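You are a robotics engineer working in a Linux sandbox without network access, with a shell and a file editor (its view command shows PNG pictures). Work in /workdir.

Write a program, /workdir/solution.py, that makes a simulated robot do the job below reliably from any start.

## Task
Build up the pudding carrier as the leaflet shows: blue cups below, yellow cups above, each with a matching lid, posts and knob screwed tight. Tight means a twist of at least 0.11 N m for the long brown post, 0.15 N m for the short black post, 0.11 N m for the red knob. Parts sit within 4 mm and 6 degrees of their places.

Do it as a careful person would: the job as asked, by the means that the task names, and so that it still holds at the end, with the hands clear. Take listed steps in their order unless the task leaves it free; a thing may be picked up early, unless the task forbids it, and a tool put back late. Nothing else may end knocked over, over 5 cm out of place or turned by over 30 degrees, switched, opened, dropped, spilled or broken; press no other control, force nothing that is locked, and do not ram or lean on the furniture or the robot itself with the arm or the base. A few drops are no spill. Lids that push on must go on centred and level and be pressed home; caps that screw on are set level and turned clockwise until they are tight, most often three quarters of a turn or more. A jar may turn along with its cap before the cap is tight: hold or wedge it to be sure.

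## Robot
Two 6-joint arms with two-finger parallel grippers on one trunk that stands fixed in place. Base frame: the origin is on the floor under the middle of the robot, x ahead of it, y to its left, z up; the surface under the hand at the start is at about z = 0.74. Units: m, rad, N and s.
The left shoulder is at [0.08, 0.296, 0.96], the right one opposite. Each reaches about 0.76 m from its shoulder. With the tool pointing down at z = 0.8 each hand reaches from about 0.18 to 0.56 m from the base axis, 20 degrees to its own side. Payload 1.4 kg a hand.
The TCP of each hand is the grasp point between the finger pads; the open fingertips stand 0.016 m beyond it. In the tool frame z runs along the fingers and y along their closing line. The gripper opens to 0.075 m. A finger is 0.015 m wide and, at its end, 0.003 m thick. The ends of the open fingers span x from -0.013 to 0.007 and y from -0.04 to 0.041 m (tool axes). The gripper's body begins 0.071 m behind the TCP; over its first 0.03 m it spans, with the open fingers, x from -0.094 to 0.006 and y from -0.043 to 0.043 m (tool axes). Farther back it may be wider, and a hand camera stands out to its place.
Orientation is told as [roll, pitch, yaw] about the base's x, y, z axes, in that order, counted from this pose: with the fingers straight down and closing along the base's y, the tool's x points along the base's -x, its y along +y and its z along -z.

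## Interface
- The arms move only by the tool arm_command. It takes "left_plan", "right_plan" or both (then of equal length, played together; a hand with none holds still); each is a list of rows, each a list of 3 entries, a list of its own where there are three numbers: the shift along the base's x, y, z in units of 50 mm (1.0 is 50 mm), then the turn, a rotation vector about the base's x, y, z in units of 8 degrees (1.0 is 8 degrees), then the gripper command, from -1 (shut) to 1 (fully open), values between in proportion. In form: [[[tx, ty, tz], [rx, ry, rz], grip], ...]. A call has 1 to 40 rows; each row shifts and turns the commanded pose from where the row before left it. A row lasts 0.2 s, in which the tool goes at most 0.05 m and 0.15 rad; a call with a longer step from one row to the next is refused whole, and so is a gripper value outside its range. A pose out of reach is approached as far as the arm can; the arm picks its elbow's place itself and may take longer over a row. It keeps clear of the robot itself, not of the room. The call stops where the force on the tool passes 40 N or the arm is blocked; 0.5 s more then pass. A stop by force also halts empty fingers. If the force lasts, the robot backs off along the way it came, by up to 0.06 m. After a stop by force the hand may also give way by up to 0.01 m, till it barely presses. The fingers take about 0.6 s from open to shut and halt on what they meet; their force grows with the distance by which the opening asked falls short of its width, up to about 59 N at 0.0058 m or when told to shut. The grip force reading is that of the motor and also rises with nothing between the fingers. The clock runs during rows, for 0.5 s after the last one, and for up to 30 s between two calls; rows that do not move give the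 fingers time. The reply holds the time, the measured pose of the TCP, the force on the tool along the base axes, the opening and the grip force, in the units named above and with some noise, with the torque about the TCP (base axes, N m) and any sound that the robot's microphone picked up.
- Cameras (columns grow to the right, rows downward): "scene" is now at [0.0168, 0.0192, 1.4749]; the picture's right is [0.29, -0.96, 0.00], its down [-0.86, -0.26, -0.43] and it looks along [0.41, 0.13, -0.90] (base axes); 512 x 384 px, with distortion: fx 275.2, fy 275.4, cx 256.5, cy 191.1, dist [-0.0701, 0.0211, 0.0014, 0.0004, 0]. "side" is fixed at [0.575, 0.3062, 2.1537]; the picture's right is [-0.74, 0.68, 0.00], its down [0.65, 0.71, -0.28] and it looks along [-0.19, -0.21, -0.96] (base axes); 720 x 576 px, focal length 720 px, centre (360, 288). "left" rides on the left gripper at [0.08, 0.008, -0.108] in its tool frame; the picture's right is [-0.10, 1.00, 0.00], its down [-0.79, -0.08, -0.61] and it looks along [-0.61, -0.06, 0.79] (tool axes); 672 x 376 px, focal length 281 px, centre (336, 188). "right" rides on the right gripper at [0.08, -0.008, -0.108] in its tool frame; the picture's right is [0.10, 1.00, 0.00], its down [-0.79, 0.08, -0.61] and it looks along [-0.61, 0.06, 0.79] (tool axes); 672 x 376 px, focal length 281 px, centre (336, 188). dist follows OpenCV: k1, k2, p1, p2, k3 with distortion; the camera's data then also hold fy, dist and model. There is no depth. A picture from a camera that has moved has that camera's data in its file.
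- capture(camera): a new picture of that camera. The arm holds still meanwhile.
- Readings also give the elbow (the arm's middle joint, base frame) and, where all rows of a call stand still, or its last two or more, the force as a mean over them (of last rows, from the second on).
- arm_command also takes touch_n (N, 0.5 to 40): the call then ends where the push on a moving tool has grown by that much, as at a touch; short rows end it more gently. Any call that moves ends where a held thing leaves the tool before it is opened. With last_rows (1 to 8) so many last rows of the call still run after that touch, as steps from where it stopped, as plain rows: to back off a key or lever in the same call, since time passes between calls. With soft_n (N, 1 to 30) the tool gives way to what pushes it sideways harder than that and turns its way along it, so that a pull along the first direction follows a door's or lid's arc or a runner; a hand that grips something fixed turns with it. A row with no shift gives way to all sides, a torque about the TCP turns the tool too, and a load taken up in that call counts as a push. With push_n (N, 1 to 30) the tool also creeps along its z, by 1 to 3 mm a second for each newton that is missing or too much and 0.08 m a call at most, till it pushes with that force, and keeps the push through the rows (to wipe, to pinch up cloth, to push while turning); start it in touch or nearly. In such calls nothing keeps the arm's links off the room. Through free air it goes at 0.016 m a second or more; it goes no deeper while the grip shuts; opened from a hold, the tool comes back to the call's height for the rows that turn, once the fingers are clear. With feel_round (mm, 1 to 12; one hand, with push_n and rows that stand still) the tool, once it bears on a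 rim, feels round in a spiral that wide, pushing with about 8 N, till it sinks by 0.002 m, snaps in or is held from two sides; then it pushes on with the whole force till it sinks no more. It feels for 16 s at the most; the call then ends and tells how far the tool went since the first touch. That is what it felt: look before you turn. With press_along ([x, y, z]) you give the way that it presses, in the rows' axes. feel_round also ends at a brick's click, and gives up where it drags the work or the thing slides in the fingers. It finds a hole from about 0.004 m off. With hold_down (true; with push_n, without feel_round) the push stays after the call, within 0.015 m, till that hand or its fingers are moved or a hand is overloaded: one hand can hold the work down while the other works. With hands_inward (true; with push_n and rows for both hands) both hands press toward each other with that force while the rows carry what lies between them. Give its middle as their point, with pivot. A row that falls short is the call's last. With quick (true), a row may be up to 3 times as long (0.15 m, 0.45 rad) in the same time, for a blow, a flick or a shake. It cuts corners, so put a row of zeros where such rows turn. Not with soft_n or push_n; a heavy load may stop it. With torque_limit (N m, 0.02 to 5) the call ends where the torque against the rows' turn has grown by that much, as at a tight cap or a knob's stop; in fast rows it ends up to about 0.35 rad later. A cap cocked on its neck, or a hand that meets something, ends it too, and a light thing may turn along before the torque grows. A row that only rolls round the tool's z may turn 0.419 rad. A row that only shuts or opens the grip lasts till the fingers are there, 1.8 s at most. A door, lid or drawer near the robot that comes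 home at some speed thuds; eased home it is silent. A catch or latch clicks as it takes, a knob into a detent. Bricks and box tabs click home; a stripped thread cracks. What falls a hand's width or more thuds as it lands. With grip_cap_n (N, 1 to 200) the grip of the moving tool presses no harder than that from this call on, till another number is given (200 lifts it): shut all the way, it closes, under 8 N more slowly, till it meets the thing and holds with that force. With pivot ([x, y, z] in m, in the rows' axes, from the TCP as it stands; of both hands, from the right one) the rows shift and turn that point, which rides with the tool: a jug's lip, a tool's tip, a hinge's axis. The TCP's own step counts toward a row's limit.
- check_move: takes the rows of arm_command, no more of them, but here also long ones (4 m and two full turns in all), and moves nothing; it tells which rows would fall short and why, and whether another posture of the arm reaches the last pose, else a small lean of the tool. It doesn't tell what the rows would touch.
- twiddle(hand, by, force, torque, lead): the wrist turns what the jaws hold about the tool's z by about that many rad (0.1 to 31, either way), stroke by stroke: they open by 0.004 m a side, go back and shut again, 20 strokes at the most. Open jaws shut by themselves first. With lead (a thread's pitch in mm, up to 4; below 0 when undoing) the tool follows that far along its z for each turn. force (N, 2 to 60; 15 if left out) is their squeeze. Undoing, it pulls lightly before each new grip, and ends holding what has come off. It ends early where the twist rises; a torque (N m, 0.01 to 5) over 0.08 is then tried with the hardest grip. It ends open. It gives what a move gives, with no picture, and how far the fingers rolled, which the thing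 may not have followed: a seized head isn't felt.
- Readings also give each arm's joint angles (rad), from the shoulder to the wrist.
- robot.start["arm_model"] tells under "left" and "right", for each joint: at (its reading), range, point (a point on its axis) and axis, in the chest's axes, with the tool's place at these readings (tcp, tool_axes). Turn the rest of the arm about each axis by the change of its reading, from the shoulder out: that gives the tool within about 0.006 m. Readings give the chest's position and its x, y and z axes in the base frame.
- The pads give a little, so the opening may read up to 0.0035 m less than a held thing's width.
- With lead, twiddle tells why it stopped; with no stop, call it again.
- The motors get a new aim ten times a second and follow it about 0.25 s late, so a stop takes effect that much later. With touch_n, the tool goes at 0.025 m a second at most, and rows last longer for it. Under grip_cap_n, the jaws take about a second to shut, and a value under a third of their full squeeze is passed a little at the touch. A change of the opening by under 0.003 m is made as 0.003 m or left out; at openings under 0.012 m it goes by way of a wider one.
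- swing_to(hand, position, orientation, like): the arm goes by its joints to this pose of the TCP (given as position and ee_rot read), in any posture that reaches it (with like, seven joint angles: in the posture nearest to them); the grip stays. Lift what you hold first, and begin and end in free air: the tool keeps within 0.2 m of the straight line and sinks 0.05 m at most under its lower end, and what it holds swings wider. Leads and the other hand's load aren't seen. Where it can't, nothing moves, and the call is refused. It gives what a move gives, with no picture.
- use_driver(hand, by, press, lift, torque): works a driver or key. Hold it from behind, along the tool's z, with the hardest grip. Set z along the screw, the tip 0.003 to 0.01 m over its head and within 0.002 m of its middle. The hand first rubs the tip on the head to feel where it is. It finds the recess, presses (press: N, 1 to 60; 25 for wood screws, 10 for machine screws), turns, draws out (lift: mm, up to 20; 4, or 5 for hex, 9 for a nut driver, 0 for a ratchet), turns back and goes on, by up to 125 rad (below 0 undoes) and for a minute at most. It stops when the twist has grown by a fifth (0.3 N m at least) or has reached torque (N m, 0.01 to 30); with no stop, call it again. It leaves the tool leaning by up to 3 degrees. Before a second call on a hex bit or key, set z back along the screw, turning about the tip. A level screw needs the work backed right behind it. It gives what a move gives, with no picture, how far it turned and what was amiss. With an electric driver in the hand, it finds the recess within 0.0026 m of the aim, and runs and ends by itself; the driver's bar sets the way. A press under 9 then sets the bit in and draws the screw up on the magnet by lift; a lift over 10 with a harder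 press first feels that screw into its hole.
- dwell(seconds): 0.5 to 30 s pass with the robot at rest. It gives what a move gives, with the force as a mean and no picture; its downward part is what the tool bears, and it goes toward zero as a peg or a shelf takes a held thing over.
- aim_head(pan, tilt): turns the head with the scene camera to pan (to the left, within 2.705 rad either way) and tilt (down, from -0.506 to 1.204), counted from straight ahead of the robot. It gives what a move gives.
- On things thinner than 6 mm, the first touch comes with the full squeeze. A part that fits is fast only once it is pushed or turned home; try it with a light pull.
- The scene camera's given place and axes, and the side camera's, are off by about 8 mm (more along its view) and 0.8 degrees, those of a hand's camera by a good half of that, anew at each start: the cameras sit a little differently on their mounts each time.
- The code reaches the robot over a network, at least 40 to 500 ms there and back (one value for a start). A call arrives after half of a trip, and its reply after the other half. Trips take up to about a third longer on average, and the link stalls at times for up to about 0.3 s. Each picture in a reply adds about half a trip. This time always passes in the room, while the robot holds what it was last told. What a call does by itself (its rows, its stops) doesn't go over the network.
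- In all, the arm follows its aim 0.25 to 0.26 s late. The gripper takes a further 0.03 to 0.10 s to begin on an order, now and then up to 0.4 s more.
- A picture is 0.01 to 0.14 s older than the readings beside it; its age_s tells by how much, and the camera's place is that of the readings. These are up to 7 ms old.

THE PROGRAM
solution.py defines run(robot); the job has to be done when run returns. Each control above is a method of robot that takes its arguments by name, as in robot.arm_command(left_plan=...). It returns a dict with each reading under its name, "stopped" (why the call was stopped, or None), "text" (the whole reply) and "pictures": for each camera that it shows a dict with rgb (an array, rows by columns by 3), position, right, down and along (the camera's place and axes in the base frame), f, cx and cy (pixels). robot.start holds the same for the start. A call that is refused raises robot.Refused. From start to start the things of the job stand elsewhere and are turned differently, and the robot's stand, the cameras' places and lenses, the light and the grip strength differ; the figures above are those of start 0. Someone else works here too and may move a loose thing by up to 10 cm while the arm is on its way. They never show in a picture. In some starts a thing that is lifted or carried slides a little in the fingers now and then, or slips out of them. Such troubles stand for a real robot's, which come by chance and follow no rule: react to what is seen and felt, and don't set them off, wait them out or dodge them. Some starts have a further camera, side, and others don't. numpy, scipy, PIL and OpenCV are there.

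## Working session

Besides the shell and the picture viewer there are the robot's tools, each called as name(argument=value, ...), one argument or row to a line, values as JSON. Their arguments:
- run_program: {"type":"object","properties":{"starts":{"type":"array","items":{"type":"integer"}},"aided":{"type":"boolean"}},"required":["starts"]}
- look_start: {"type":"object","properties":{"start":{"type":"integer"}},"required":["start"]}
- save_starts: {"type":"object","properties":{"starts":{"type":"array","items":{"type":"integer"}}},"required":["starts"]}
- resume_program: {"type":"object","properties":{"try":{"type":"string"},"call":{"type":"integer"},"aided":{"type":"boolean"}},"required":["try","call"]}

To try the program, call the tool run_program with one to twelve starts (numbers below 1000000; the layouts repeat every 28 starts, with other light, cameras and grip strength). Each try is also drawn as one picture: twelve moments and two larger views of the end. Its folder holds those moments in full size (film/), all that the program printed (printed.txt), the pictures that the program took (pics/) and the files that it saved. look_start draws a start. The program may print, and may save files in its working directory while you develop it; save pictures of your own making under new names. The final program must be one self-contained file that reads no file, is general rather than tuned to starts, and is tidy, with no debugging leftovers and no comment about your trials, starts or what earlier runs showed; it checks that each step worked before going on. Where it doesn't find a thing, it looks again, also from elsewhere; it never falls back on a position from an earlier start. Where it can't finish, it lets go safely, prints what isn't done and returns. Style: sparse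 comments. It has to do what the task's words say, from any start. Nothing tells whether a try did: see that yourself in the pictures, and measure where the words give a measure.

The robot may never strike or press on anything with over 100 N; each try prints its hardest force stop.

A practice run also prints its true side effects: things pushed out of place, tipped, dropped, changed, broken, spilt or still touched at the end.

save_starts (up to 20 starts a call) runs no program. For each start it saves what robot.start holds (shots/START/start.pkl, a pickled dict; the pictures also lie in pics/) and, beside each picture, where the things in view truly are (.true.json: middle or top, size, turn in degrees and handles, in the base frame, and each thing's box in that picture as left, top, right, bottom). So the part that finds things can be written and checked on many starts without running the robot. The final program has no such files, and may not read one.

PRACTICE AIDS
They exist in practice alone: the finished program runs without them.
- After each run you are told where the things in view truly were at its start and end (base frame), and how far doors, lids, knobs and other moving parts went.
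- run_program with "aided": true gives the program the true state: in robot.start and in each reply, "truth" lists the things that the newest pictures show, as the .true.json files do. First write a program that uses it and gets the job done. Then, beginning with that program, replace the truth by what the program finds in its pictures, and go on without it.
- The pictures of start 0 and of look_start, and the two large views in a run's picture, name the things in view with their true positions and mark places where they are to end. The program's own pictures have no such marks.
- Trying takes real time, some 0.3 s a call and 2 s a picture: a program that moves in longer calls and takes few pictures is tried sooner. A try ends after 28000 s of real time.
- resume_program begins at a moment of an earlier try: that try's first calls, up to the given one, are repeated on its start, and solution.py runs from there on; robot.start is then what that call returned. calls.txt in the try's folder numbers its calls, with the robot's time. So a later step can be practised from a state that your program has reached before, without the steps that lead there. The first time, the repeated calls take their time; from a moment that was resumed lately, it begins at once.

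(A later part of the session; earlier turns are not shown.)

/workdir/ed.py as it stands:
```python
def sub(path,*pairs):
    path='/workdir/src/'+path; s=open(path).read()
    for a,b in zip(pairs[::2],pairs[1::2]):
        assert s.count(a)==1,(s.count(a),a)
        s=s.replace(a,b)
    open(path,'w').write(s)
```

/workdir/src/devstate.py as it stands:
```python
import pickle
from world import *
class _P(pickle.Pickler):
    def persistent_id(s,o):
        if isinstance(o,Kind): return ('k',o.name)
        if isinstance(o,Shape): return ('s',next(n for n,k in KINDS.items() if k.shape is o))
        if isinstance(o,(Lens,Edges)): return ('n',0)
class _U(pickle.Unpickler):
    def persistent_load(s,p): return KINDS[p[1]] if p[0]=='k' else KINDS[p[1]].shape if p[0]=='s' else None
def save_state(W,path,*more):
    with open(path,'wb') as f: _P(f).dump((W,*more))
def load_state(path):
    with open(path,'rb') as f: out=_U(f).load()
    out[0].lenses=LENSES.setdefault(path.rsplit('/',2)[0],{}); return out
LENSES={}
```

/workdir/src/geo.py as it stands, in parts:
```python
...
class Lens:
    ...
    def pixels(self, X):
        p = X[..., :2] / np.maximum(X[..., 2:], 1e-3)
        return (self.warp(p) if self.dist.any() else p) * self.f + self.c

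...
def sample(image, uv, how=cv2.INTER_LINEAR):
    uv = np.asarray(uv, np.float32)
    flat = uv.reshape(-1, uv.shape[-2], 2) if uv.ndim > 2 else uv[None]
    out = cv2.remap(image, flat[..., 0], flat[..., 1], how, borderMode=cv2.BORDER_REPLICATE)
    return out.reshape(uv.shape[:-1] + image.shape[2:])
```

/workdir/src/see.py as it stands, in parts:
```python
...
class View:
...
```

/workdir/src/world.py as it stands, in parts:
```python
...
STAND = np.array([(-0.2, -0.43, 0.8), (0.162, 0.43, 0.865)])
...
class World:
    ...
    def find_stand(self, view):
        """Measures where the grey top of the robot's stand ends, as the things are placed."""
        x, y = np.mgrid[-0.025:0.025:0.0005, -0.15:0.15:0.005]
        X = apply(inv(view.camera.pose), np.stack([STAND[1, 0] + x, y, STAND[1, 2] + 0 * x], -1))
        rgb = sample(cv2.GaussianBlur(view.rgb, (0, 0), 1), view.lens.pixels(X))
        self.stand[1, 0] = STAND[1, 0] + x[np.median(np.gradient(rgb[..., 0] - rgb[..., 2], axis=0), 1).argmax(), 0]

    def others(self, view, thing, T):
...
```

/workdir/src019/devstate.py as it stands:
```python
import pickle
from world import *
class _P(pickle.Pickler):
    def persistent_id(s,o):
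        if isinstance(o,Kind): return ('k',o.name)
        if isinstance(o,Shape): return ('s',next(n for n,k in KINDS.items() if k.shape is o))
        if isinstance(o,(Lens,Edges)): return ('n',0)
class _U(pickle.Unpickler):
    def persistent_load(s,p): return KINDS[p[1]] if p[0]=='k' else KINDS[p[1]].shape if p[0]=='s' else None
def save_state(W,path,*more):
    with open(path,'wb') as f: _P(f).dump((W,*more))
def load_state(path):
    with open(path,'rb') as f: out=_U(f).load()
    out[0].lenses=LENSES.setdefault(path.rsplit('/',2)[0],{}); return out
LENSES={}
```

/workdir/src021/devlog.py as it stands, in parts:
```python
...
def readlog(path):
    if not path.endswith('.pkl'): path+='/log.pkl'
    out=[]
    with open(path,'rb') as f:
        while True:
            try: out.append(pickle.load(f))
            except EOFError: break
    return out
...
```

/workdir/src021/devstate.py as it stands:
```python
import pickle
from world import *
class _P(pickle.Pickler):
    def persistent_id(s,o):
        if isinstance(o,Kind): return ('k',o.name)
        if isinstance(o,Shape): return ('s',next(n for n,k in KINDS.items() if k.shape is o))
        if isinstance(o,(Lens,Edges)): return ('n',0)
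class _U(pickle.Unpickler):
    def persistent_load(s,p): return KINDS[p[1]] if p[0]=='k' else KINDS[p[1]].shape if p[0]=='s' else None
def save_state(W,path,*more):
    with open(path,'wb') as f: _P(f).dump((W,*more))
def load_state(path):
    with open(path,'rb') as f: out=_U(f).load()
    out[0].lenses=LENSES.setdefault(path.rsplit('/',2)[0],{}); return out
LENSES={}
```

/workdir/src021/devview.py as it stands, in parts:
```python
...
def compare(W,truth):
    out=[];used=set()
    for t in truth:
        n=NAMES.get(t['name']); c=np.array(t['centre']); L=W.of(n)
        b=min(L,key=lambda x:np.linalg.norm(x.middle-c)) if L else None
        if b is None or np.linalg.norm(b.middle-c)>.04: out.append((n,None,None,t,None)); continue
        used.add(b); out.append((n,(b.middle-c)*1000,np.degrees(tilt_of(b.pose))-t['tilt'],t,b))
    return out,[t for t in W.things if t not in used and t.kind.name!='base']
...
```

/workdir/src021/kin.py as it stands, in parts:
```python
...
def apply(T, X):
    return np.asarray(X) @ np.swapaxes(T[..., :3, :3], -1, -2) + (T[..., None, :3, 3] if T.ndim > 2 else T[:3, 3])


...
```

```bash
cd /workdir && cat src/look.py src/handle.py src/screw.py
```

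```text
from plan import *
from devview import say  #dev


class Scout:
    """Gets the arms about and keeps the picture of the world up to date."""

    def __init__(self, robot):
        self.robot, self.world = robot, World()
        self.drives = {hand: Drive(robot, self.world, hand) for hand in SIDE}
        self.planner, self.missed_at = Planner(self.world), None

    def loose(self, *names):
        return [t for t in self.world.things if t.kind.name in names and t.loose and t.sightings]

    def seen(self, thing):
        return thing.seen_at == self.world.clock

    def look(self, camera, only=None):
        view = self.world.observe(camera, self.robot.capture(camera=camera)["pictures"][camera], only)
        self.robot.drawn(self.world, view)  #dev
        return view

    def parked(self, hand):
        return np.abs(self.world.arms[hand].q - self.planner.parked[hand]).max() < 0.06

    def park(self, hand):
        if not self.parked(hand):
            self.travel(hand, self.planner.parked[hand], make_way=False)

    def travel(self, hand, q, width=None, make_way=True):
        """Takes an arm through free air to the readings q, with the other arm out of the way if need be."""
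        drive = self.drives[hand]
        span = max(drive.arm.width, width or 0)
        paths = self.planner.transit(hand, q, span)
        if make_way and (paths is None or len(paths) > 3) and not self.parked(other_than(hand)):
            self.park(other_than(hand))
            paths = self.planner.transit(hand, q, span)
        if paths is None:
            raise Setback(f"no free way for the {hand} arm")
        drive.follow(*paths)
        if width and abs(width - drive.opening) > 0.001:
            drive.open(width)

    def view_from(self, hand, point, distances, dislike=None, skip=(), only=None):
        """Looks at a point with a hand's camera; tells whether there was a place to do so from."""
        for q in self.planner.viewpoints(hand, point, distances, dislike, skip)[:3]:
            if self.planner.transit(hand, q, self.world.arms[hand].width) is not None:
                self.travel(hand, q, make_way=False)
                self.look(hand, only)
                return True
        return False

    def look_anew(self, hand, thing):
        """Looks at a thing from another side than the hand's camera has now."""
        last = unit(thing.middle - self.world.arms[hand].camera.pose[:3, 3])
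        return self.view_from(hand, thing.middle, [0.18, 0.22, 0.27], lambda sight: 2 * (sight @ last) ** 8, [thing])

    def overview(self, pan=0.0, tilt=1.05):
        self.robot.aim_head(pan=pan, tilt=tilt)
        return self.look("scene")

    def survey(self):
        """Finds the base and the parts. The same pictures tell where the arms truly are."""
        world, planner = self.world, self.planner
        for camera in ("scene", "left", "right"):
            world.observe(camera, self.robot.start["pictures"][camera])
        for hand in SIDE:
            self.park(hand)
        for pan in (0.0, 0.5, -0.5):
            view = self.overview(pan)
            if world.of("base"):
                break
        planner.map_paper(view)
        for hand, side in SIDE.items():
            for x, y, far, heading in ((0, 0, 0.26, 0), (0.08, 0.25, 0.27, -0.5), (-0.1, 0.3, 0.26, 0.5), (-0.12, 0.05, 0.25, -0.9), (0, 0, 0.2, -0.8)):
                wish = np.array([np.cos(heading), side * np.sin(heading), -1.3])
                self.view_from(hand, planner.base + (x, side * y, 0.02), [far, far + 0.03], lambda sight: 3 * (1 - sight @ unit(wish)), world.things)
            self.confirm(hand)
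            self.park(hand)
        if not world.of("base"):
            raise Setback("the base is nowhere to be seen")
        planner.home = planner.base
        world.find_stand(view)
        self.search(lambda: not world.wanted())

    def nearer_hand(self, point):
        return "left" if point[1] > 0 else "right"

    def confirm(self, hand):
        """Takes a closer look at what has only been glimpsed on a hand's side."""
        tried = []
        for kind in KINDS.values():
            if len(self.world.of(kind.name)) > kind.count and self.loose(kind.name):
                min(self.loose(kind.name), key=lambda t: t.fit.score).sightings = 0
        while True:
            unsure = [t for t in self.world.things if t.sightings < 2 and t.loose and self.nearer_hand(t.middle) == hand
                      and sum(np.linalg.norm(t.middle - p) < 0.03 for p in tried) < 2]
            if not unsure:
                return
            thing = min(unsure, key=lambda t: np.linalg.norm(t.middle - self.world.arms[hand].tool[:3, 3]))
            tried.append(thing.middle)
            self.look_anew(hand, thing)

    def search(self, found):
        """Looks round till found() holds: where a thing was missed, from the head, and then all over the work area."""
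        if self.missed_at is not None:
            centre, self.missed_at = np.r_[self.missed_at[:2], BOARD], None
            for far, step in ((0.24, (0, 0, 0)), (0.3, (-0.06, 0.06, 0)), (0.3, (0.06, -0.06, 0))):
                if not found():
                    self.view_from(self.nearer_hand(centre), centre + step, [far, far + 0.04], None, self.world.things)
        if not found():
            for hand in SIDE:
                self.park(hand)
            self.overview()
        for hand, side in SIDE.items():
            spots = [(x, side * y, BOARD) for y in (0.06, 0.26, 0.46) for x in (0.19, 0.35, 0.5, 0.66)]
            for spot in [None, self.planner.base + 0.1 * UP, *spots]:
                if found():
                    return
                if spot is not None:
                    self.view_from(hand, np.array(spot), [0.22, 0.26, 0.3], None, self.world.things)
                self.confirm(hand)
            self.park(hand)
from look import *


def gap_between(A, B):
    """How far apart two poses of a round thing are, and by what angle their axes differ."""
    return np.linalg.norm(A[:3, 3] - B[:3, 3]), np.arccos(np.clip(A[:3, 2] @ B[:3, 2], -1, 1))


class Handler(Scout):
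    """Takes things up and sets them down."""

    def refind(self, thing, camera):
        """Looks at a thing again; it may turn out to lie elsewhere."""
        middle = thing.middle
        self.look(camera)
        if thing in self.world.things:
            return thing
        near = [t for t in self.loose(thing.kind.name) if np.linalg.norm(t.middle - middle) < 0.13]
        if not near:
            self.missed_at = middle
            raise Setback(f"the {thing.kind.name} has gone from its place")
        return min(near, key=lambda t: np.linalg.norm(t.middle - middle))

    def take(self, thing, plan):
        """Takes a thing up by the leg that plan(thing) gives; returns the thing and the leg."""
        for _ in range(5):
            leg, planned = plan(thing), thing.pose
            say("take", thing.kind.name, leg.hand, thing.middle, "cost", leg.cost, "tilt", tilt_of(thing.pose) / DEGREE, "tool", leg and 180 - tilt_of(thing.pose @ leg.hold) / DEGREE, leg and leg.end[:3, 3])  #dev
            drive = self.drives[leg.hand]
            self.park(other_than(leg.hand))
            self.travel(leg.hand, drive.arm.joints(backed(thing.pose @ leg.hold, STAND_OFF))[0], leg.opening)
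            for distance in (0.022, 0):
                seen = self.refind(thing, leg.hand)
                shift, lean = gap_between(seen.pose, planned)
                q = drive.arm.joints(seen.pose @ leg.hold)[0]
                if seen is not thing or shift > 0.012 or lean > 0.25 or self.planner.clearance(leg.hand, q[None], leg.opening, [seen])[0] < -0.0025:
                    thing = seen
                    if not distance:
                        self.withdraw(drive)
                    break
                drive.go(backed(thing.pose @ leg.hold, distance))
            else:
                self.grasp(drive, thing, leg)
                return thing, leg
        raise Setback(f"the {thing.kind.name} doesn't stay where it is")

    def grasp(self, drive, thing, leg):
        world, arm = self.world, drive.arm
        left = drive.home_in(thing.pose @ leg.hold, within=(0.002, 0.002, 0.0015), tries=3)
        width = drive.close(thing.kind.force)
        say("  closed", width * 1000, "left", left * 1000)  #dev
        if not -0.005 < width - leg.width < 0.003:
            drive.open(leg.opening)
            world.loosen(thing, 0.005, 0.15)
            thing.sightings = int(bool(thing.kind.folds))
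            self.withdraw(drive)
            self.look(leg.hand)
            raise Setback(f"the grip missed the {thing.kind.name}")
        thing.taken_from, thing.held_width, drive.load = thing.pose, width, thing.kind.weight
        world.hand_over(thing, arm)
        self.centre_in_hand(thing, leg.hold)
        drive.follow(self.planner.lifting(leg.hand, LIFT), speed=GENTLE)
        self.check_hold(drive, thing)

    def centre_in_hand(self, thing, hold):
        """The shutting fingers shift a thing to their middle and square it to their pads."""
        band = np.array([0, 0, apply(hold, (0, 0, 0.006))[2]])
        point, axis = apply(thing.T, band), thing.T[:3, 2]
        R = exp_rot(np.cross(axis, unit(axis * (1, 0, 1)))) @ thing.T[:3, :3]
        thing.T = pose(R, point * (1, 0, 1) - R @ band)
        lever = adjoint(pose(None, band))
        self.world.P[thing.slot, thing.slot] += lever @ spread_of(0.0012, [0.04, 0.04, 0.04 * bool(thing.kind.folds)]) @ lever.T

    def check_hold(self, drive, thing):
        """Measures how a thing sits in the hand, and that it still does."""
        self.look(drive.hand)
        if not self.seen(thing) and drive.arm.width < thing.held_width - 0.004:
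            raise Setback(f"the {thing.kind.name} has slipped from the fingers")
        say("  in hand", self.seen(thing), getattr(thing.fit, "score", 0), between(np.eye(4), thing.T) * 1000, np.sqrt(np.diag(self.world.spread(thing, drive.arm))) * 1000)  #dev

    def withdraw(self, drive):
        """Draws an empty hand back or up, whichever leaves it more room."""
        paths = [path for path in (drive.straight(backed(drive.arm.tool, 0.045)), self.planner.lifting(drive.hand, 0.045)) if path is not None]
        rooms = [np.minimum(self.planner.clearance(drive.hand, path, drive.arm.width), 0.003).mean() for path in paths]
        drive.follow(paths[np.argmax(rooms)], speed=GENTLE, expect=["reach"])

    def let_go(self, drive, thing, parent=None):
        drive.open(opening_for(drive.arm.width))
        self.world.hand_over(thing, parent)
        self.withdraw(drive)
        self.world.loosen(thing, 0.002, [0.05, 0.05, 0.03 * bool(thing.kind.folds)])

    def hover(self, drive, thing, site, height):
        """Brings a held thing over the pose site(); gives a function for the tool's pose with the thing some height over it."""
        goal = self.planner.leaving(drive.hand, thing, site(), height)
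        if goal is None:
            raise Setback(f"the {thing.kind.name} can't be set down as it is held")
        turn = inv(site()) @ goal

        def tool(height):
            return shifted(site() @ turn, height * UP) @ inv(thing.T)

        self.travel(drive.hand, drive.arm.joints(tool(height))[0])
        self.check_hold(drive, thing)
        return tool

    def set_down(self, drive, thing, site, rim=0.0, parent=None):
        """Lowers a held thing to the pose site(), past a rim of some height, and lets go."""
        tool = self.hover(drive, thing, site, rim + 0.022)
        for last in (False, False, True):
            drive.go(tool(rim + 0.006))
            self.check_hold(drive, thing)
            if rim:
                left = drive.home_in(tool(rim + 0.004), thing.T[:3, 3], (0.0012, 0.0012, 0.003), 5)
                say("  over", left * 1000)  #dev
            drive.go(tool(-0.002), SLOW, touching=True)
            if (thing.pose - site())[2, 3] > 0.002:
                drive.go(tool(-0.005), SLOW, touching=True)
            say("  down", (thing.pose - site())[:3, 3] * 1000)  #dev
            if (thing.pose - site())[2, 3] < (0.008 if last or not rim else 0.003):
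                self.let_go(drive, thing, parent)
                return
        raise Setback(f"the {thing.kind.name} doesn't go down into its place")

    def put_aside(self, drive, thing):
        """Gets a held thing out of the hand, on to a free spot or back to where it was."""
        goals = sorted(self.planner.resting_poses(thing, thing.kind.releases), key=tilt_of) + [thing.taken_from]
        for slack, T in itertools.product((0, 0.004), goals):
            with self.planner.imagining(None, slack):
                if self.planner.leaving(drive.hand, thing, T, 0.022) is not None:
                    self.set_down(drive, thing, lambda: T)
                    self.look(drive.hand)
                    return
        raise Setback(f"there is nowhere to put the {thing.kind.name}")
from handle import *

TURNING, TIGHTENING, SNUG = (0.03, 0.11), (0.008, 0.025), 0.07


class Twist:
    """The torque that a part needs and the one aimed at, the grip for it, and a push that keeps the base from turning.
    Each part gets less than the one under it, which would else turn on and take the tier along."""

    def __init__(self, needed, aimed, grip, push=0.0):
        self.needed, self.aimed, self.grip, self.push = needed, aimed, grip, push


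class Fitter(Handler):
    """Slides parts over studs and screws them tight."""

    @property
    def base(self):
        return self.world.of("base")[0]

    def jostled(self, shift, turn, tip=0.005):
        """The base isn't fixed, and the tier tips on its stud: whatever touches the carrier may move them."""
        self.world.loosen(self.base, [shift, shift, 0], [0, 0, turn])
        for tier in self.world.of("tier"):
            if tier.placed:
                self.world.loosen(tier, [0.0002, 0.0002, 0.0005], [tip, tip, turn])

    def slide_on(self, drive, thing, site, tip, rest, parent):
        """Lowers a held thing over a stud whose tip is that high over the pose site(), to the height rest, and lets go."""
        tool = self.hover(drive, thing, site, tip + 0.018)
        for _ in range(6):
            drive.go(tool(tip + 0.006))
            self.check_hold(drive, thing)
            left = drive.home_in(tool(tip + 0.004), thing.T[:3, 3], (0.0009, 0.0009, 0.0025), 6)
            say("  over", left * 1000, np.sqrt(np.diag(self.world.spread(thing, parent))) * 1000, "turn", between(site(), thing.pose)[3:] / DEGREE)  #dev
            for height in sorted({max(tip - 0.012, rest - 0.004), rest - 0.004}, reverse=True):
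                drive.go(tool(height), SLOW, touching=True)
                short = (thing.pose - site())[2, 3] - max(height, rest)
                say("  slid", (thing.pose - site())[:3, 3] * 1000, "turn", between(site(), thing.pose)[3:] / DEGREE)  #dev
                if short > 0.004:
                    break
            else:
                self.jostled(0.001, 0.005)
                self.let_go(drive, thing, parent)
                return
            self.jostled(0.001, 0.005)
        raise Setback(f"the {thing.kind.name} doesn't go over its stud")

    def screw(self, thing, site, twist):
        """Turns a thing down its stud to the pose site(), till it has stood the twist twice in a row."""
        strokes, torque = Strokes(self, thing), twist.aimed
        for attempt in range(12):
            if strokes.run_down() < 0.7 and attempt:
                torque = max(0.92 * torque, twist.needed + 0.03)
            if all(strokes.make(strokes.span / 2 - 0.2, 0.4, TIGHTENING, twist.grip, torque, twist.push)[1] for _ in range(2)):
                if strokes.turned > 12 or (thing.pose - site())[2, 3] < 0.002:
                    self.withdraw(strokes.drive)
                    return
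                strokes.undo(twist.grip)
        raise Setback(f"the {thing.kind.name} doesn't come tight")


class Strokes:
    """One hand's strokes round an upright part on the carrier; angles count clockwise."""

    def __init__(self, fitter, thing):
        (low, high, self.width), self.fitter, self.thing = thing.kind.bands[0], fitter, thing
        way = fitter.planner.strokes(thing, (low + high) / 2, self.width)
        if not way:
            raise Setback(f"there is no room to turn the {thing.kind.name}")
        hand, first, self.span = way
        say("screw", thing.kind.name, hand, self.span / DEGREE, 180 - tilt_of(first) / DEGREE)  #dev
        self.first, self.drive, self.opening = shifted(first, -thing.pose[:3, 3]), fitter.drives[hand], self.width + 0.014
        self.turned = 0.0
        fitter.park(other_than(hand))
        fitter.travel(hand, self.drive.arm.joints(backed(self.tools(0), SHORT_STAND_OFF))[0], self.opening)
        fitter.look(hand)
        self.drive.go(self.tools(0))

    def tools(self, angles):
        return shifted(swung(self.first, (0, 0, 0), -np.asarray(angles)), self.thing.pose[:3, 3])

    @property
    def angle(self):
        return self.span / 2 - log_rot(self.drive.arm.tool[:3, :3] @ self.tools(self.span / 2)[:3, :3].T)[2]

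    def swing(self, end, speed, **options):
        return self.drive.follow(self.drive.arm.joints(self.tools(np.linspace(self.angle, end, 30)))[0], speed=speed, **options)

    def look(self):
        self.fitter.look(self.drive.hand, [t for t in self.fitter.world.things if t.in_carrier])

    def make(self, start, angle, speed, force, limit, push=0.0):
        """One stroke; gives how far it went and whether the torque passed the limit."""
        fitter, drive = self.fitter, self.drive
        if abs(self.angle - start) > 0.04:
            self.swing(start, BRISK)
        self.look()
        drive.home_in(self.tools(start), within=(0.0015, 0.0015, 0.002), tries=3)
        if abs(drive.close(force) - self.width) > 0.005:
            raise Setback(f"the grip missed the {self.thing.kind.name}")
        if push:
            drive.press(push)
        stopped = self.swing(start + angle, speed, torque_limit=limit, touching=True, expect=[""])
        reached = self.angle - start
        reply = drive.reply  #dev
        self.turned += reached
        drive.open(self.opening)
        fitter.jostled(0.001, 0.012)
        fitter.world.loosen(self.thing, [0.0002, 0.0002, 0.0004], [0.003, 0.003, 0])
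        self.look()
        fitter.robot.stroke(fitter, self, limit, reached, stopped, reply)  #dev
        return reached, bool(stopped) and "torque" in stopped

    def run_down(self):
        """Strokes with a grip so light that it slips before the base turns, till two in a row meet resistance; gives their sum."""
        before, snug = self.turned, False
        for _ in range(20):
            reached, resisted = self.make(0, self.span, TURNING, 0.5 / self.width, SNUG)
            if snug and resisted and reached < 0.5:
                break
            snug = resisted
        return self.turned - before

    def undo(self, force):
        """Turns a part that binds high on its thread back off it."""
        for _ in range(int(self.turned / self.span) + 2):
            self.make(self.span, -self.span, TURNING, force, 0.5)
```

```bash
cd /workdir && cat src/job.py src/dev.py; cat t_fs.py
```

```text
from screw import *

STEPS = 40
SNUGLY, ALLOWED = (0.003, 4 * DEGREE), (0.004, 6 * DEGREE)


class Place:
    """A place in the carrier, on the thing in the place under it. rim: the height of a rim round it;
    tip: that of a stud through it; twist: how its part is tightened, if it is screwed."""

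    def __init__(self, name, under=None, offset=(0, 0, 0), rim=0.0, tip=0.0, twist=None):
        self.name, self.under, self.offset, self.rim, self.tip, self.twist = name, under, offset, rim, tip, twist
        self.thing, self.tight, self.amiss, self.tries = None, False, False, 0

    def site(self):
        return (self.under.thing.pose if self.under.thing else self.under.site()) @ pose(None, self.offset)

    @property
    def done(self):
        return self.thing is not None and (self.tight or not self.twist)

    def errors(self):
        """How far its thing is off sideways and in height, how it leans and, if that matters, how it is turned."""
        D, fold = inv(self.site()) @ self.thing.pose, 2 * np.pi / (self.thing.kind.folds or np.inf)
        turn = (np.arctan2(D[1, 0], D[0, 0]) + fold / 2) % fold - fold / 2 if fold else 0.0
        return np.array([np.hypot(*D[:2, 3]), D[2, 3], tilt_of(D), turn])

    def holds(self, distance, angle):
        aside, above, lean, turn = np.abs(self.errors())
        return aside < distance and above < (distance - 0.0005 if self.done else 0.008) and max(lean, turn) < angle


def leaflet(base):
    """The places in the order of the leaflet, those of a kind together."""
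    def level(colour, plate, height):
        cups = [Place(colour + " cup", plate, (*centre / 1000, height), rim=0.0065) for centre in RING_CENTRES]
        return cups + [Place(colour + " lid", cup, (0, 0, 0.036), rim=0.006) for cup in cups]

    tier = Place("tier", base, (0, 0, 0.085), tip=0.032)
    return [Place("long post", base, (0, 0, 0.013), tip=0.012, twist=Twist(0.11, 0.25, 60, push=8)), *level("blue", base, 0.013),
            tier, *level("yellow", tier, 0.003),
            Place("short post", base, (0, 0, 0.105), tip=0.012, twist=Twist(0.15, 0.2, 60)),
            Place("knob", base, (0, 0, 0.169), tip=0.012, twist=Twist(0.11, 0.16, 32))]


class Job(Fitter):
    def __init__(self, robot):
        super().__init__(robot)
        self.ground = Place("base")
        self.places, self.reachable = leaflet(self.ground), {}
        self.inspected = True

    def next_place(self):
        """Of the places of a kind, the far ones are filled first."""
        empty = [p for p in self.places if not p.done]
        return max((p for p in empty if p.name == empty[0].name), key=lambda p: p.site()[0, 3], default=None)

    def spare_parts(self):
        return self.loose(*(p.name for p in self.places if not p.thing))

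    def from_post(self, thing):
        return np.hypot(*(thing.middle - self.base.middle)[:2])

    def outlook(self, thing):
        """The last place that a thing may go to, and the things as they will stand by then."""
        empty = [p for p in self.places if not p.thing]
        last = max(i for i, p in enumerate(empty) if p.name == thing.kind.name)
        return empty[last].site(), self.world.things + [Thing(KINDS[p.name], p.site(), None) for p in empty[:last]]

    def gets_cut_off(self, thing):
        """Whether the growing carrier would make a thing harder to get at than it is now."""
        goal, later = self.outlook(thing)
        known = np.linalg.norm(thing.middle - self.reachable.get(thing, 0)) < 0.01
        if known or self.from_post(thing) > 0.25 or len(later) == len(self.world.things):
            return False
        with self.planner.imagining(later, -0.002):
            then = self.planner.route(thing, goal).cost
        if then > REGRASP_COST + 1 and self.planner.route(thing, goal, later).cost + 1 < then:
            return True
        if np.isfinite(then):
            self.reachable[thing] = thing.middle
        return False

    def look_ahead(self, place):
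        """Puts aside what lies on the carrier and what the carrier would put out of reach."""
        for thing in sorted(self.spare_parts(), key=lambda t: -t.middle[2]):
            if thing in self.world.things:
                if self.from_post(thing) < BASE.radius and thing.kind.name != place.name or self.gets_cut_off(thing):
                    say("stage", thing.kind.name, thing.middle)  #dev
                    self.move_aside(thing)

    def move_aside(self, thing):
        thing, leg = self.take(thing, lambda t: self.route(t, *self.outlook(t)))
        self.set_down(self.drives[leg.hand], thing, lambda: leg.end)
        self.look(leg.hand)

    def route(self, thing, goal, later=None):
        leg = self.planner.route(thing, goal, later)
        if not leg:
            self.make_room(thing, goal)
            raise Setback(f"the {thing.kind.name} can't be gripped where it lies")
        return leg

    def make_room(self, thing, goal):
        """For a thing that no grip reaches: looks again, moves what is in the way, or else makes do with less room."""
        hand = self.nearer_hand(thing.middle)
        if self.planner.clearance(hand, self.world.arms[hand].q[None], MAX_OPENING)[0] < 0.005:
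            self.withdraw(self.drives[hand])
        self.look_anew(hand, thing)
        if thing not in self.world.things or self.planner.route(thing, goal):
            return
        for other in sorted(self.spare_parts(), key=lambda t: np.linalg.norm(t.middle - thing.middle)):
            if other is not thing and cdist([other.middle], [thing.middle, goal[:3, 3]]).min() < other.shape.radius + 0.13:
                with self.planner.imagining([t for t in self.world.things if t is not other]):
                    in_the_way = self.planner.route(thing, goal)
                if in_the_way and self.planner.route(other, *self.outlook(other)):
                    self.move_aside(other)
                    return
        self.planner.slack = min(self.planner.slack + 0.002, 0.006)

    def choose(self, place):
        """The loose part that is best brought to a place."""
        self.search(lambda: self.loose(place.name))
        things = sorted(self.loose(place.name), key=lambda t: (self.from_post(t) > BASE.radius, self.planner.taking_cost(t)))
        if not things:
            raise Setback(f"no {place.name} is to be seen")
        return next((t for t in things if len(things) > 1 and self.planner.route(t, place.site())), things[0])

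    def bring(self, place):
        """Gets a part into a hand, held so that it can be left at its place."""
        for _ in range(5):
            goal = place.site()
            thing, leg = self.take(self.choose(place), lambda t: self.route(t, goal))
            if leg.end is goal:
                return self.drives[leg.hand], thing
            self.set_down(self.drives[leg.hand], thing, lambda: leg.end)
            self.look(leg.hand)
        raise Setback(f"the {place.name} can't be got into the right grip")

    def fill(self, place):
        drive, thing = self.bring(place)
        if place.tip:
            self.slide_on(drive, thing, place.site, place.tip, 0.0037 if place.twist else 0, place.under.thing)
        else:
            self.set_down(drive, thing, place.site, place.rim, place.under.thing)
            self.jostled(0.0005, 0.005, 0.05)
            if not place.under.thing.kind.folds:
                self.world.loosen(place.under.thing, [0.0007, 0.0007, 0], 0)
        place.thing, place.tries, self.planner.slack = thing, place.tries + 1, 0.0
        self.look(drive.hand)
        say("  set", place.name, self.seen(thing), getattr(thing.fit, "score", 0), place.errors() * (1000, 1000, 57.3, 57.3), (thing.pose - place.site())[:3, 3] * 1000)  #dev
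        if not self.sits(place, SNUGLY if place.tries < 3 else ALLOWED, [drive.hand] * 2):
            self.vacate(place)
            raise Setback(f"the {place.name} doesn't sit in its place")

    def sits(self, place, limits, hands):
        """Whether a part is seen to sit in its place, in the last picture or in a new one from each of some hands."""
        thing = place.thing
        for hand in [None, *hands]:
            if hand:
                self.look_anew(hand, thing)
                say("  again", place.name, self.seen(thing), getattr(thing.fit, "score", 0), place.errors() * (1000, 1000, 57.3, 57.3))  #dev
            if self.seen(thing) and place.holds(*limits):
                self.seat(place)
                return True
        return False

    def seat(self, place):
        """What sits in its place is level, and a stud centres it."""
        sideways, height = 0.0004 if place.tip else 1, 0.0005 if place.done else 1
        self.world.pin(place.thing, place.under.thing, pose(None, place.offset), [sideways, sideways, height, 0.006, 0.006, 9])
        place.thing.settled, place.amiss = True, False

    def vacate(self, place):
        """A part that is out of its place counts as loose again, and so does what is on it."""
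        for above in self.places:
            if above.under is place and above.thing:
                self.vacate(above)
        thing, place.thing, place.tight = place.thing, None, False
        self.world.hand_over(thing, None)
        if thing.seen_at < self.world.clock - 2:
            self.missed_at = thing.middle
            self.world.forget(thing)

    def covered(self, place):
        """Whether a part is screwed tight or shut in by later ones."""
        return place.tight or any(p.thing for p in self.places[self.places.index(place) + 1:] if place.tip or p.name == "tier")

    def inspect(self):
        """Looks the carrier over from both sides, and more closely at whatever seems amiss."""
        filled = [p for p in self.places if p.thing]
        top = np.r_[self.base.middle[:2], max((p.thing.middle[2] for p in filled if p.rim), default=BOARD)]
        for hand, side in SIDE.items():
            self.park(other_than(hand))
            self.view_from(hand, top, [0.2, 0.24], lambda sight: 4 * (1 - sight @ unit((0.5, -0.7 * side, -0.8))), self.world.things)
        say("inspect", [(p.name, p.thing.misses, self.world.clock - p.thing.seen_at, (p.errors() * (1000, 1000, 57.3, 57.3)).round(1).tolist()) for p in filled])  #dev
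        for place in filled:
            thing = place.thing
            if thing and (thing.misses > 1 or not place.holds(*ALLOWED)):
                hand, thing.misses, thing.settled = self.nearer_hand(thing.middle - self.base.middle), 0, bool(place.tip)
                if self.sits(place, ALLOWED, [hand, other_than(hand), hand]) or thing.misses < 2 and place.holds(*ALLOWED):
                    thing.settled = True
                elif self.covered(place):
                    place.amiss = True
                else:
                    self.vacate(place)
                thing.misses = 0

    def recover(self):
        """Empties the hands and gets them clear."""
        for hand, drive in self.drives.items():
            thing = self.planner.held_by(hand)
            if thing:
                drive.send([], 3, touching=True, expect=[""])
                self.look(hand)
                if self.seen(thing) or drive.arm.width > thing.held_width - 0.004:
                    drive.follow(self.planner.lifting(hand, LIFT), speed=GENTLE, touching=True)
                    self.put_aside(drive, thing)
                    continue
                self.missed_at = thing.middle
                self.world.forget(thing)
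            if drive.grip == -1:
                drive.open(opening_for(drive.arm.width))
            if self.planner.clearance(hand, drive.arm.q[None], drive.arm.width)[0] < 0.012:
                self.withdraw(drive)

    def step(self):
        """Does the next thing that there is to do; tells whether there was one."""
        if self.ground.thing is None:
            self.survey()
            self.ground.thing = self.base
            return True
        place = self.next_place()
        if not self.inspected or any(p.thing and p.thing.misses > 5 and not p.amiss for p in self.places):
            self.inspected = True
            self.inspect()
        elif place is None:
            return False
        elif place.thing is None:
            if self.missed_at is not None:
                self.search(lambda: not self.world.wanted())
            self.look_ahead(place)
            self.fill(place)
            self.inspected = not (place.rim and self.next_place() and self.next_place().tip)
        else:
            self.screw(place.thing, place.site, place.twist)
            place.tight = True
            self.seat(place)
            self.inspected = self.next_place() is not None
        return True

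    def build(self):
        troubled = False
        for _ in range(STEPS):
            try:
                if troubled:
                    near = any(np.linalg.norm((arm.tool[:3, 3] - self.planner.base)[:2]) < 0.16 for arm in self.world.arms.values())
                    self.inspected &= not (near and any(p.thing and p.rim for p in self.places))
                    self.recover()
                troubled = False
                if not self.step():
                    break
                self.robot.checkpoint(self)  #dev
            except (Setback, self.robot.Refused) as setback:
                print("Setback:", setback)
                say("SETBACK", setback)  #dev
                troubled = True

    def finish(self):
        """Leaves the hands empty and clear, and tells what isn't done."""
        for action in (self.recover, *(lambda hand=hand: self.park(hand) for hand in SIDE)):
            with contextlib.suppress(Setback, self.robot.Refused):
                action()
        undone = [f"the {p.name} is " + ("not tight" if p.thing and not p.done else "not in its place")
                  for p in self.places if not p.done or p.amiss]
        print("Not done: " + "; ".join(undone) if undone else "The pudding carrier is built.")


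def run(robot):
    job = Job(robot)
    try:
        job.build()
    finally:
        job.finish()
import os, json, traceback
from devview import *
import devview
class Dev(Logged):
    t=0
    def __init__(s,robot):
        super().__init__(robot); devview.CLOCK[0]=s; os.makedirs('o',exist_ok=True); s.truth=None
    def put(s,name,kw,rep):
        s.t=rep.get('time_s',s.t); s.truth=rep.get('truth') or getattr(s,'truth',None); super().put(name,kw,rep)
    def drawn(s,W,view):
        cv2.imwrite('o/%04d.jpg'%s.n,overlay(W,view),[cv2.IMWRITE_JPEG_QUALITY,88])
    def checkpoint(s,job,tag=''):
        job.robot=None
        for d in job.drives.values(): d.robot=None
        P=job.planner; keep=P.grips,P.skins; P.grips=P.skins=None; L=job.world.lenses; job.world.lenses={}
        pickle.dump(job,open('cp_%04d.pkl'%s.n,'wb')); P.grips,P.skins=keep; job.world.lenses=L
        s.attach(job); say('checkpoint',tag)
    def attach(s,job):
        job.robot=s
        for d in job.drives.values(): d.robot=s
    def restore(s,run,n):
        job=pickle.load(open('/workdir/runs/%s/cp_%04d.pkl'%(run,n),'rb')); s.n=n; s.attach(job)
        P=type(job.planner)(job.world); job.planner.grips,job.planner.skins=P.grips,P.skins
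        for t in job.world.things: t.kind=KINDS[t.kind.name]; t.shape=t.kind.shape
        return job
    def report(s,W):
        if s.truth:
            out,extra=compare(W,s.truth)
            say('truth:',' '.join('%s %s'%(n[:2]+n.split()[-1][:1],'MISSING' if d is None else '(%.0f %.0f %.0f %.0f)%d'%(*d,tl,b.sightings)) for n,d,tl,t,b in out),'extra',[(t.kind.name,t.middle.round(2).tolist(),t.sightings) for t in extra])
    def yaws(s):
        return [next((int(t['yaw']) for t in s.truth or [] if k in t['name']),None) for k in ('long','tier','short','knob')]
    def stroke(s,J,S,limit,reached,stopped,reply):
        h=S.drive.hand; b=J.base.pose; tier=[t for t in J.world.of('tier') if t.placed]
        say('  stroke %.2f %5.1f %4.0f %s Tz %.2f F %.0f'%(limit,reached/DEGREE,S.turned/DEGREE,'trip' if stopped and 'torque' in stopped else stopped,reply[h+'_torque'][2],reply[h+'_grip_force']),s.yaws(),'z %.1f'%(S.thing.T[2,3]*1000),'base',(b[:2,3]-J.planner.home[:2])*1000,'%.1f'%(np.arctan2(b[1,0],b[0,0])/DEGREE),*['tier %.1f'%((between(b,t.pose)[5]/DEGREE+60)%120-60) for t in tier])
import sys,glob; sys.path.insert(0,'/workdir/src')
from devstate import *; from devview import *
for s in (0,6,9,12,15,18,20,25):
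    run='019_start%d'%s; L=[x for x in readlog('runs/'+run) if not x[0].startswith('note')]
    n=next(i for i,x in enumerate(L) if x[0]=='capture' and x[1]['camera']=='scene')
    f=sorted(glob.glob('runs/%s/w/*.pkl'%run)); f=[x for x in f if int(x[-8:-4])<36][-1]
    W=load_state(f)[0]; W.stand=STAND.copy(); p=pic(L[n][2]['pictures']['scene'])
    view=View(p,Lens(p)); view.camera=W.head; W.find_stand(view)
    out,_=compare(W,L[0][2]['truth']); near=[o for o in out if o[1] is not None and o[4].sightings>1]
    print(s,'front %.1f'%((W.stand[1,0]-.162)*1000),'gauge',np.median([o[1] for o in near],0).round(1))
```

```bash
cd /workdir && cat > t_fs2.py <<'EOF'
import sys,glob; sys.path.insert(0,'/workdir/src')
from devstate import *; from devview import *
rows=[]
for s in (0,6,9,12,15,18,20,25):
    run='019_start%d'%s; L=[x for x in readlog('runs/'+run) if not x[0].startswith('note')]
    n=next(i for i,x in enumerate(L) if x[0]=='capture' and x[1]['camera']=='scene')
    f=sorted(glob.glob('runs/%s/w/*.pkl'%run)); f=[x for x in f if int(x[-8:-4])<36][-1]
    W=load_state(f)[0]; p=pic(L[n][2]['pictures']['scene'])
    view=View(p,Lens(p)); view.camera=W.head
    x, y = np.mgrid[-0.04:0.04:0.0005, -0.15:0.15:0.001]
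    X = apply(inv(view.camera.pose), np.stack([STAND[1, 0] + x, y, STAND[1, 2] + 0 * x], -1))
    rgb = sample(view.rgb, view.lens.pixels(X))
    out,_=compare(W,L[0][2]['truth']); near=[o for o in out if o[1] is not None and o[4].sightings>1]
    g=np.median([o[1] for o in near],0)[0]
    im=rgb.astype(np.uint8).copy(); im[int(80+2*g),:30]=(255,0,0); cv2.putText(im,str(s),(5,15),0,.5,(0,255,0))
    rows.append(im)
im=np.vstack([np.hstack(rows[:4]),np.hstack(rows[4:])])
cv2.imwrite('v/m.png',im[...,::-1])
EOF
python3 t_fs2.py
```

```text
(no output)
```

View /workdir/v/m.png

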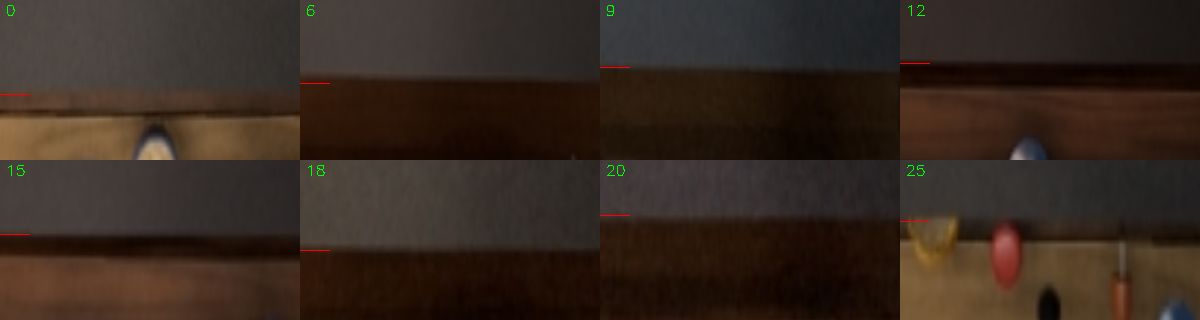

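```bash
cd /workdir && python3 - <<'EOF'
from ed import sub
sub('world.py','''        self.stand[1, 0] = STAND[1, 0] + x[np.median(np.gradient(rgb[..., 0] - rgb[..., 2], axis=0), 1).argmax(), 0]
''','''        rise = np.median(np.gradient(np.log((rgb[..., 0] + 8) / (rgb[..., 2] + 8)), axis=0), 1)
        first = (rise > 0.4 * rise.max()).argmax()
        self.stand[1, 0] = STAND[1, 0] + x[first + rise[first:first + 10].argmax(), 0]
''')
EOF
python3 t_fs.py
```

```text
0 front 5.5 gauge [ 7.2 -2.3 -0.2]
6 front 0.5 gauge [ 1.7 -2.7 -0.1]
9 front -3.5 gauge [-6.2 -3.2 -0.2]
12 front -6.0 gauge [-8.2 -3.4  0. ]
15 front 1.0 gauge [-2.8 -4.1 -0. ]
18 front 6.5 gauge [ 5.1 -1.5 -0. ]
20 front -8.5 gauge [-12.4  -1.8   0. ]
25 front -10.5 gauge [-9.4 -2.3 -0. ]
```

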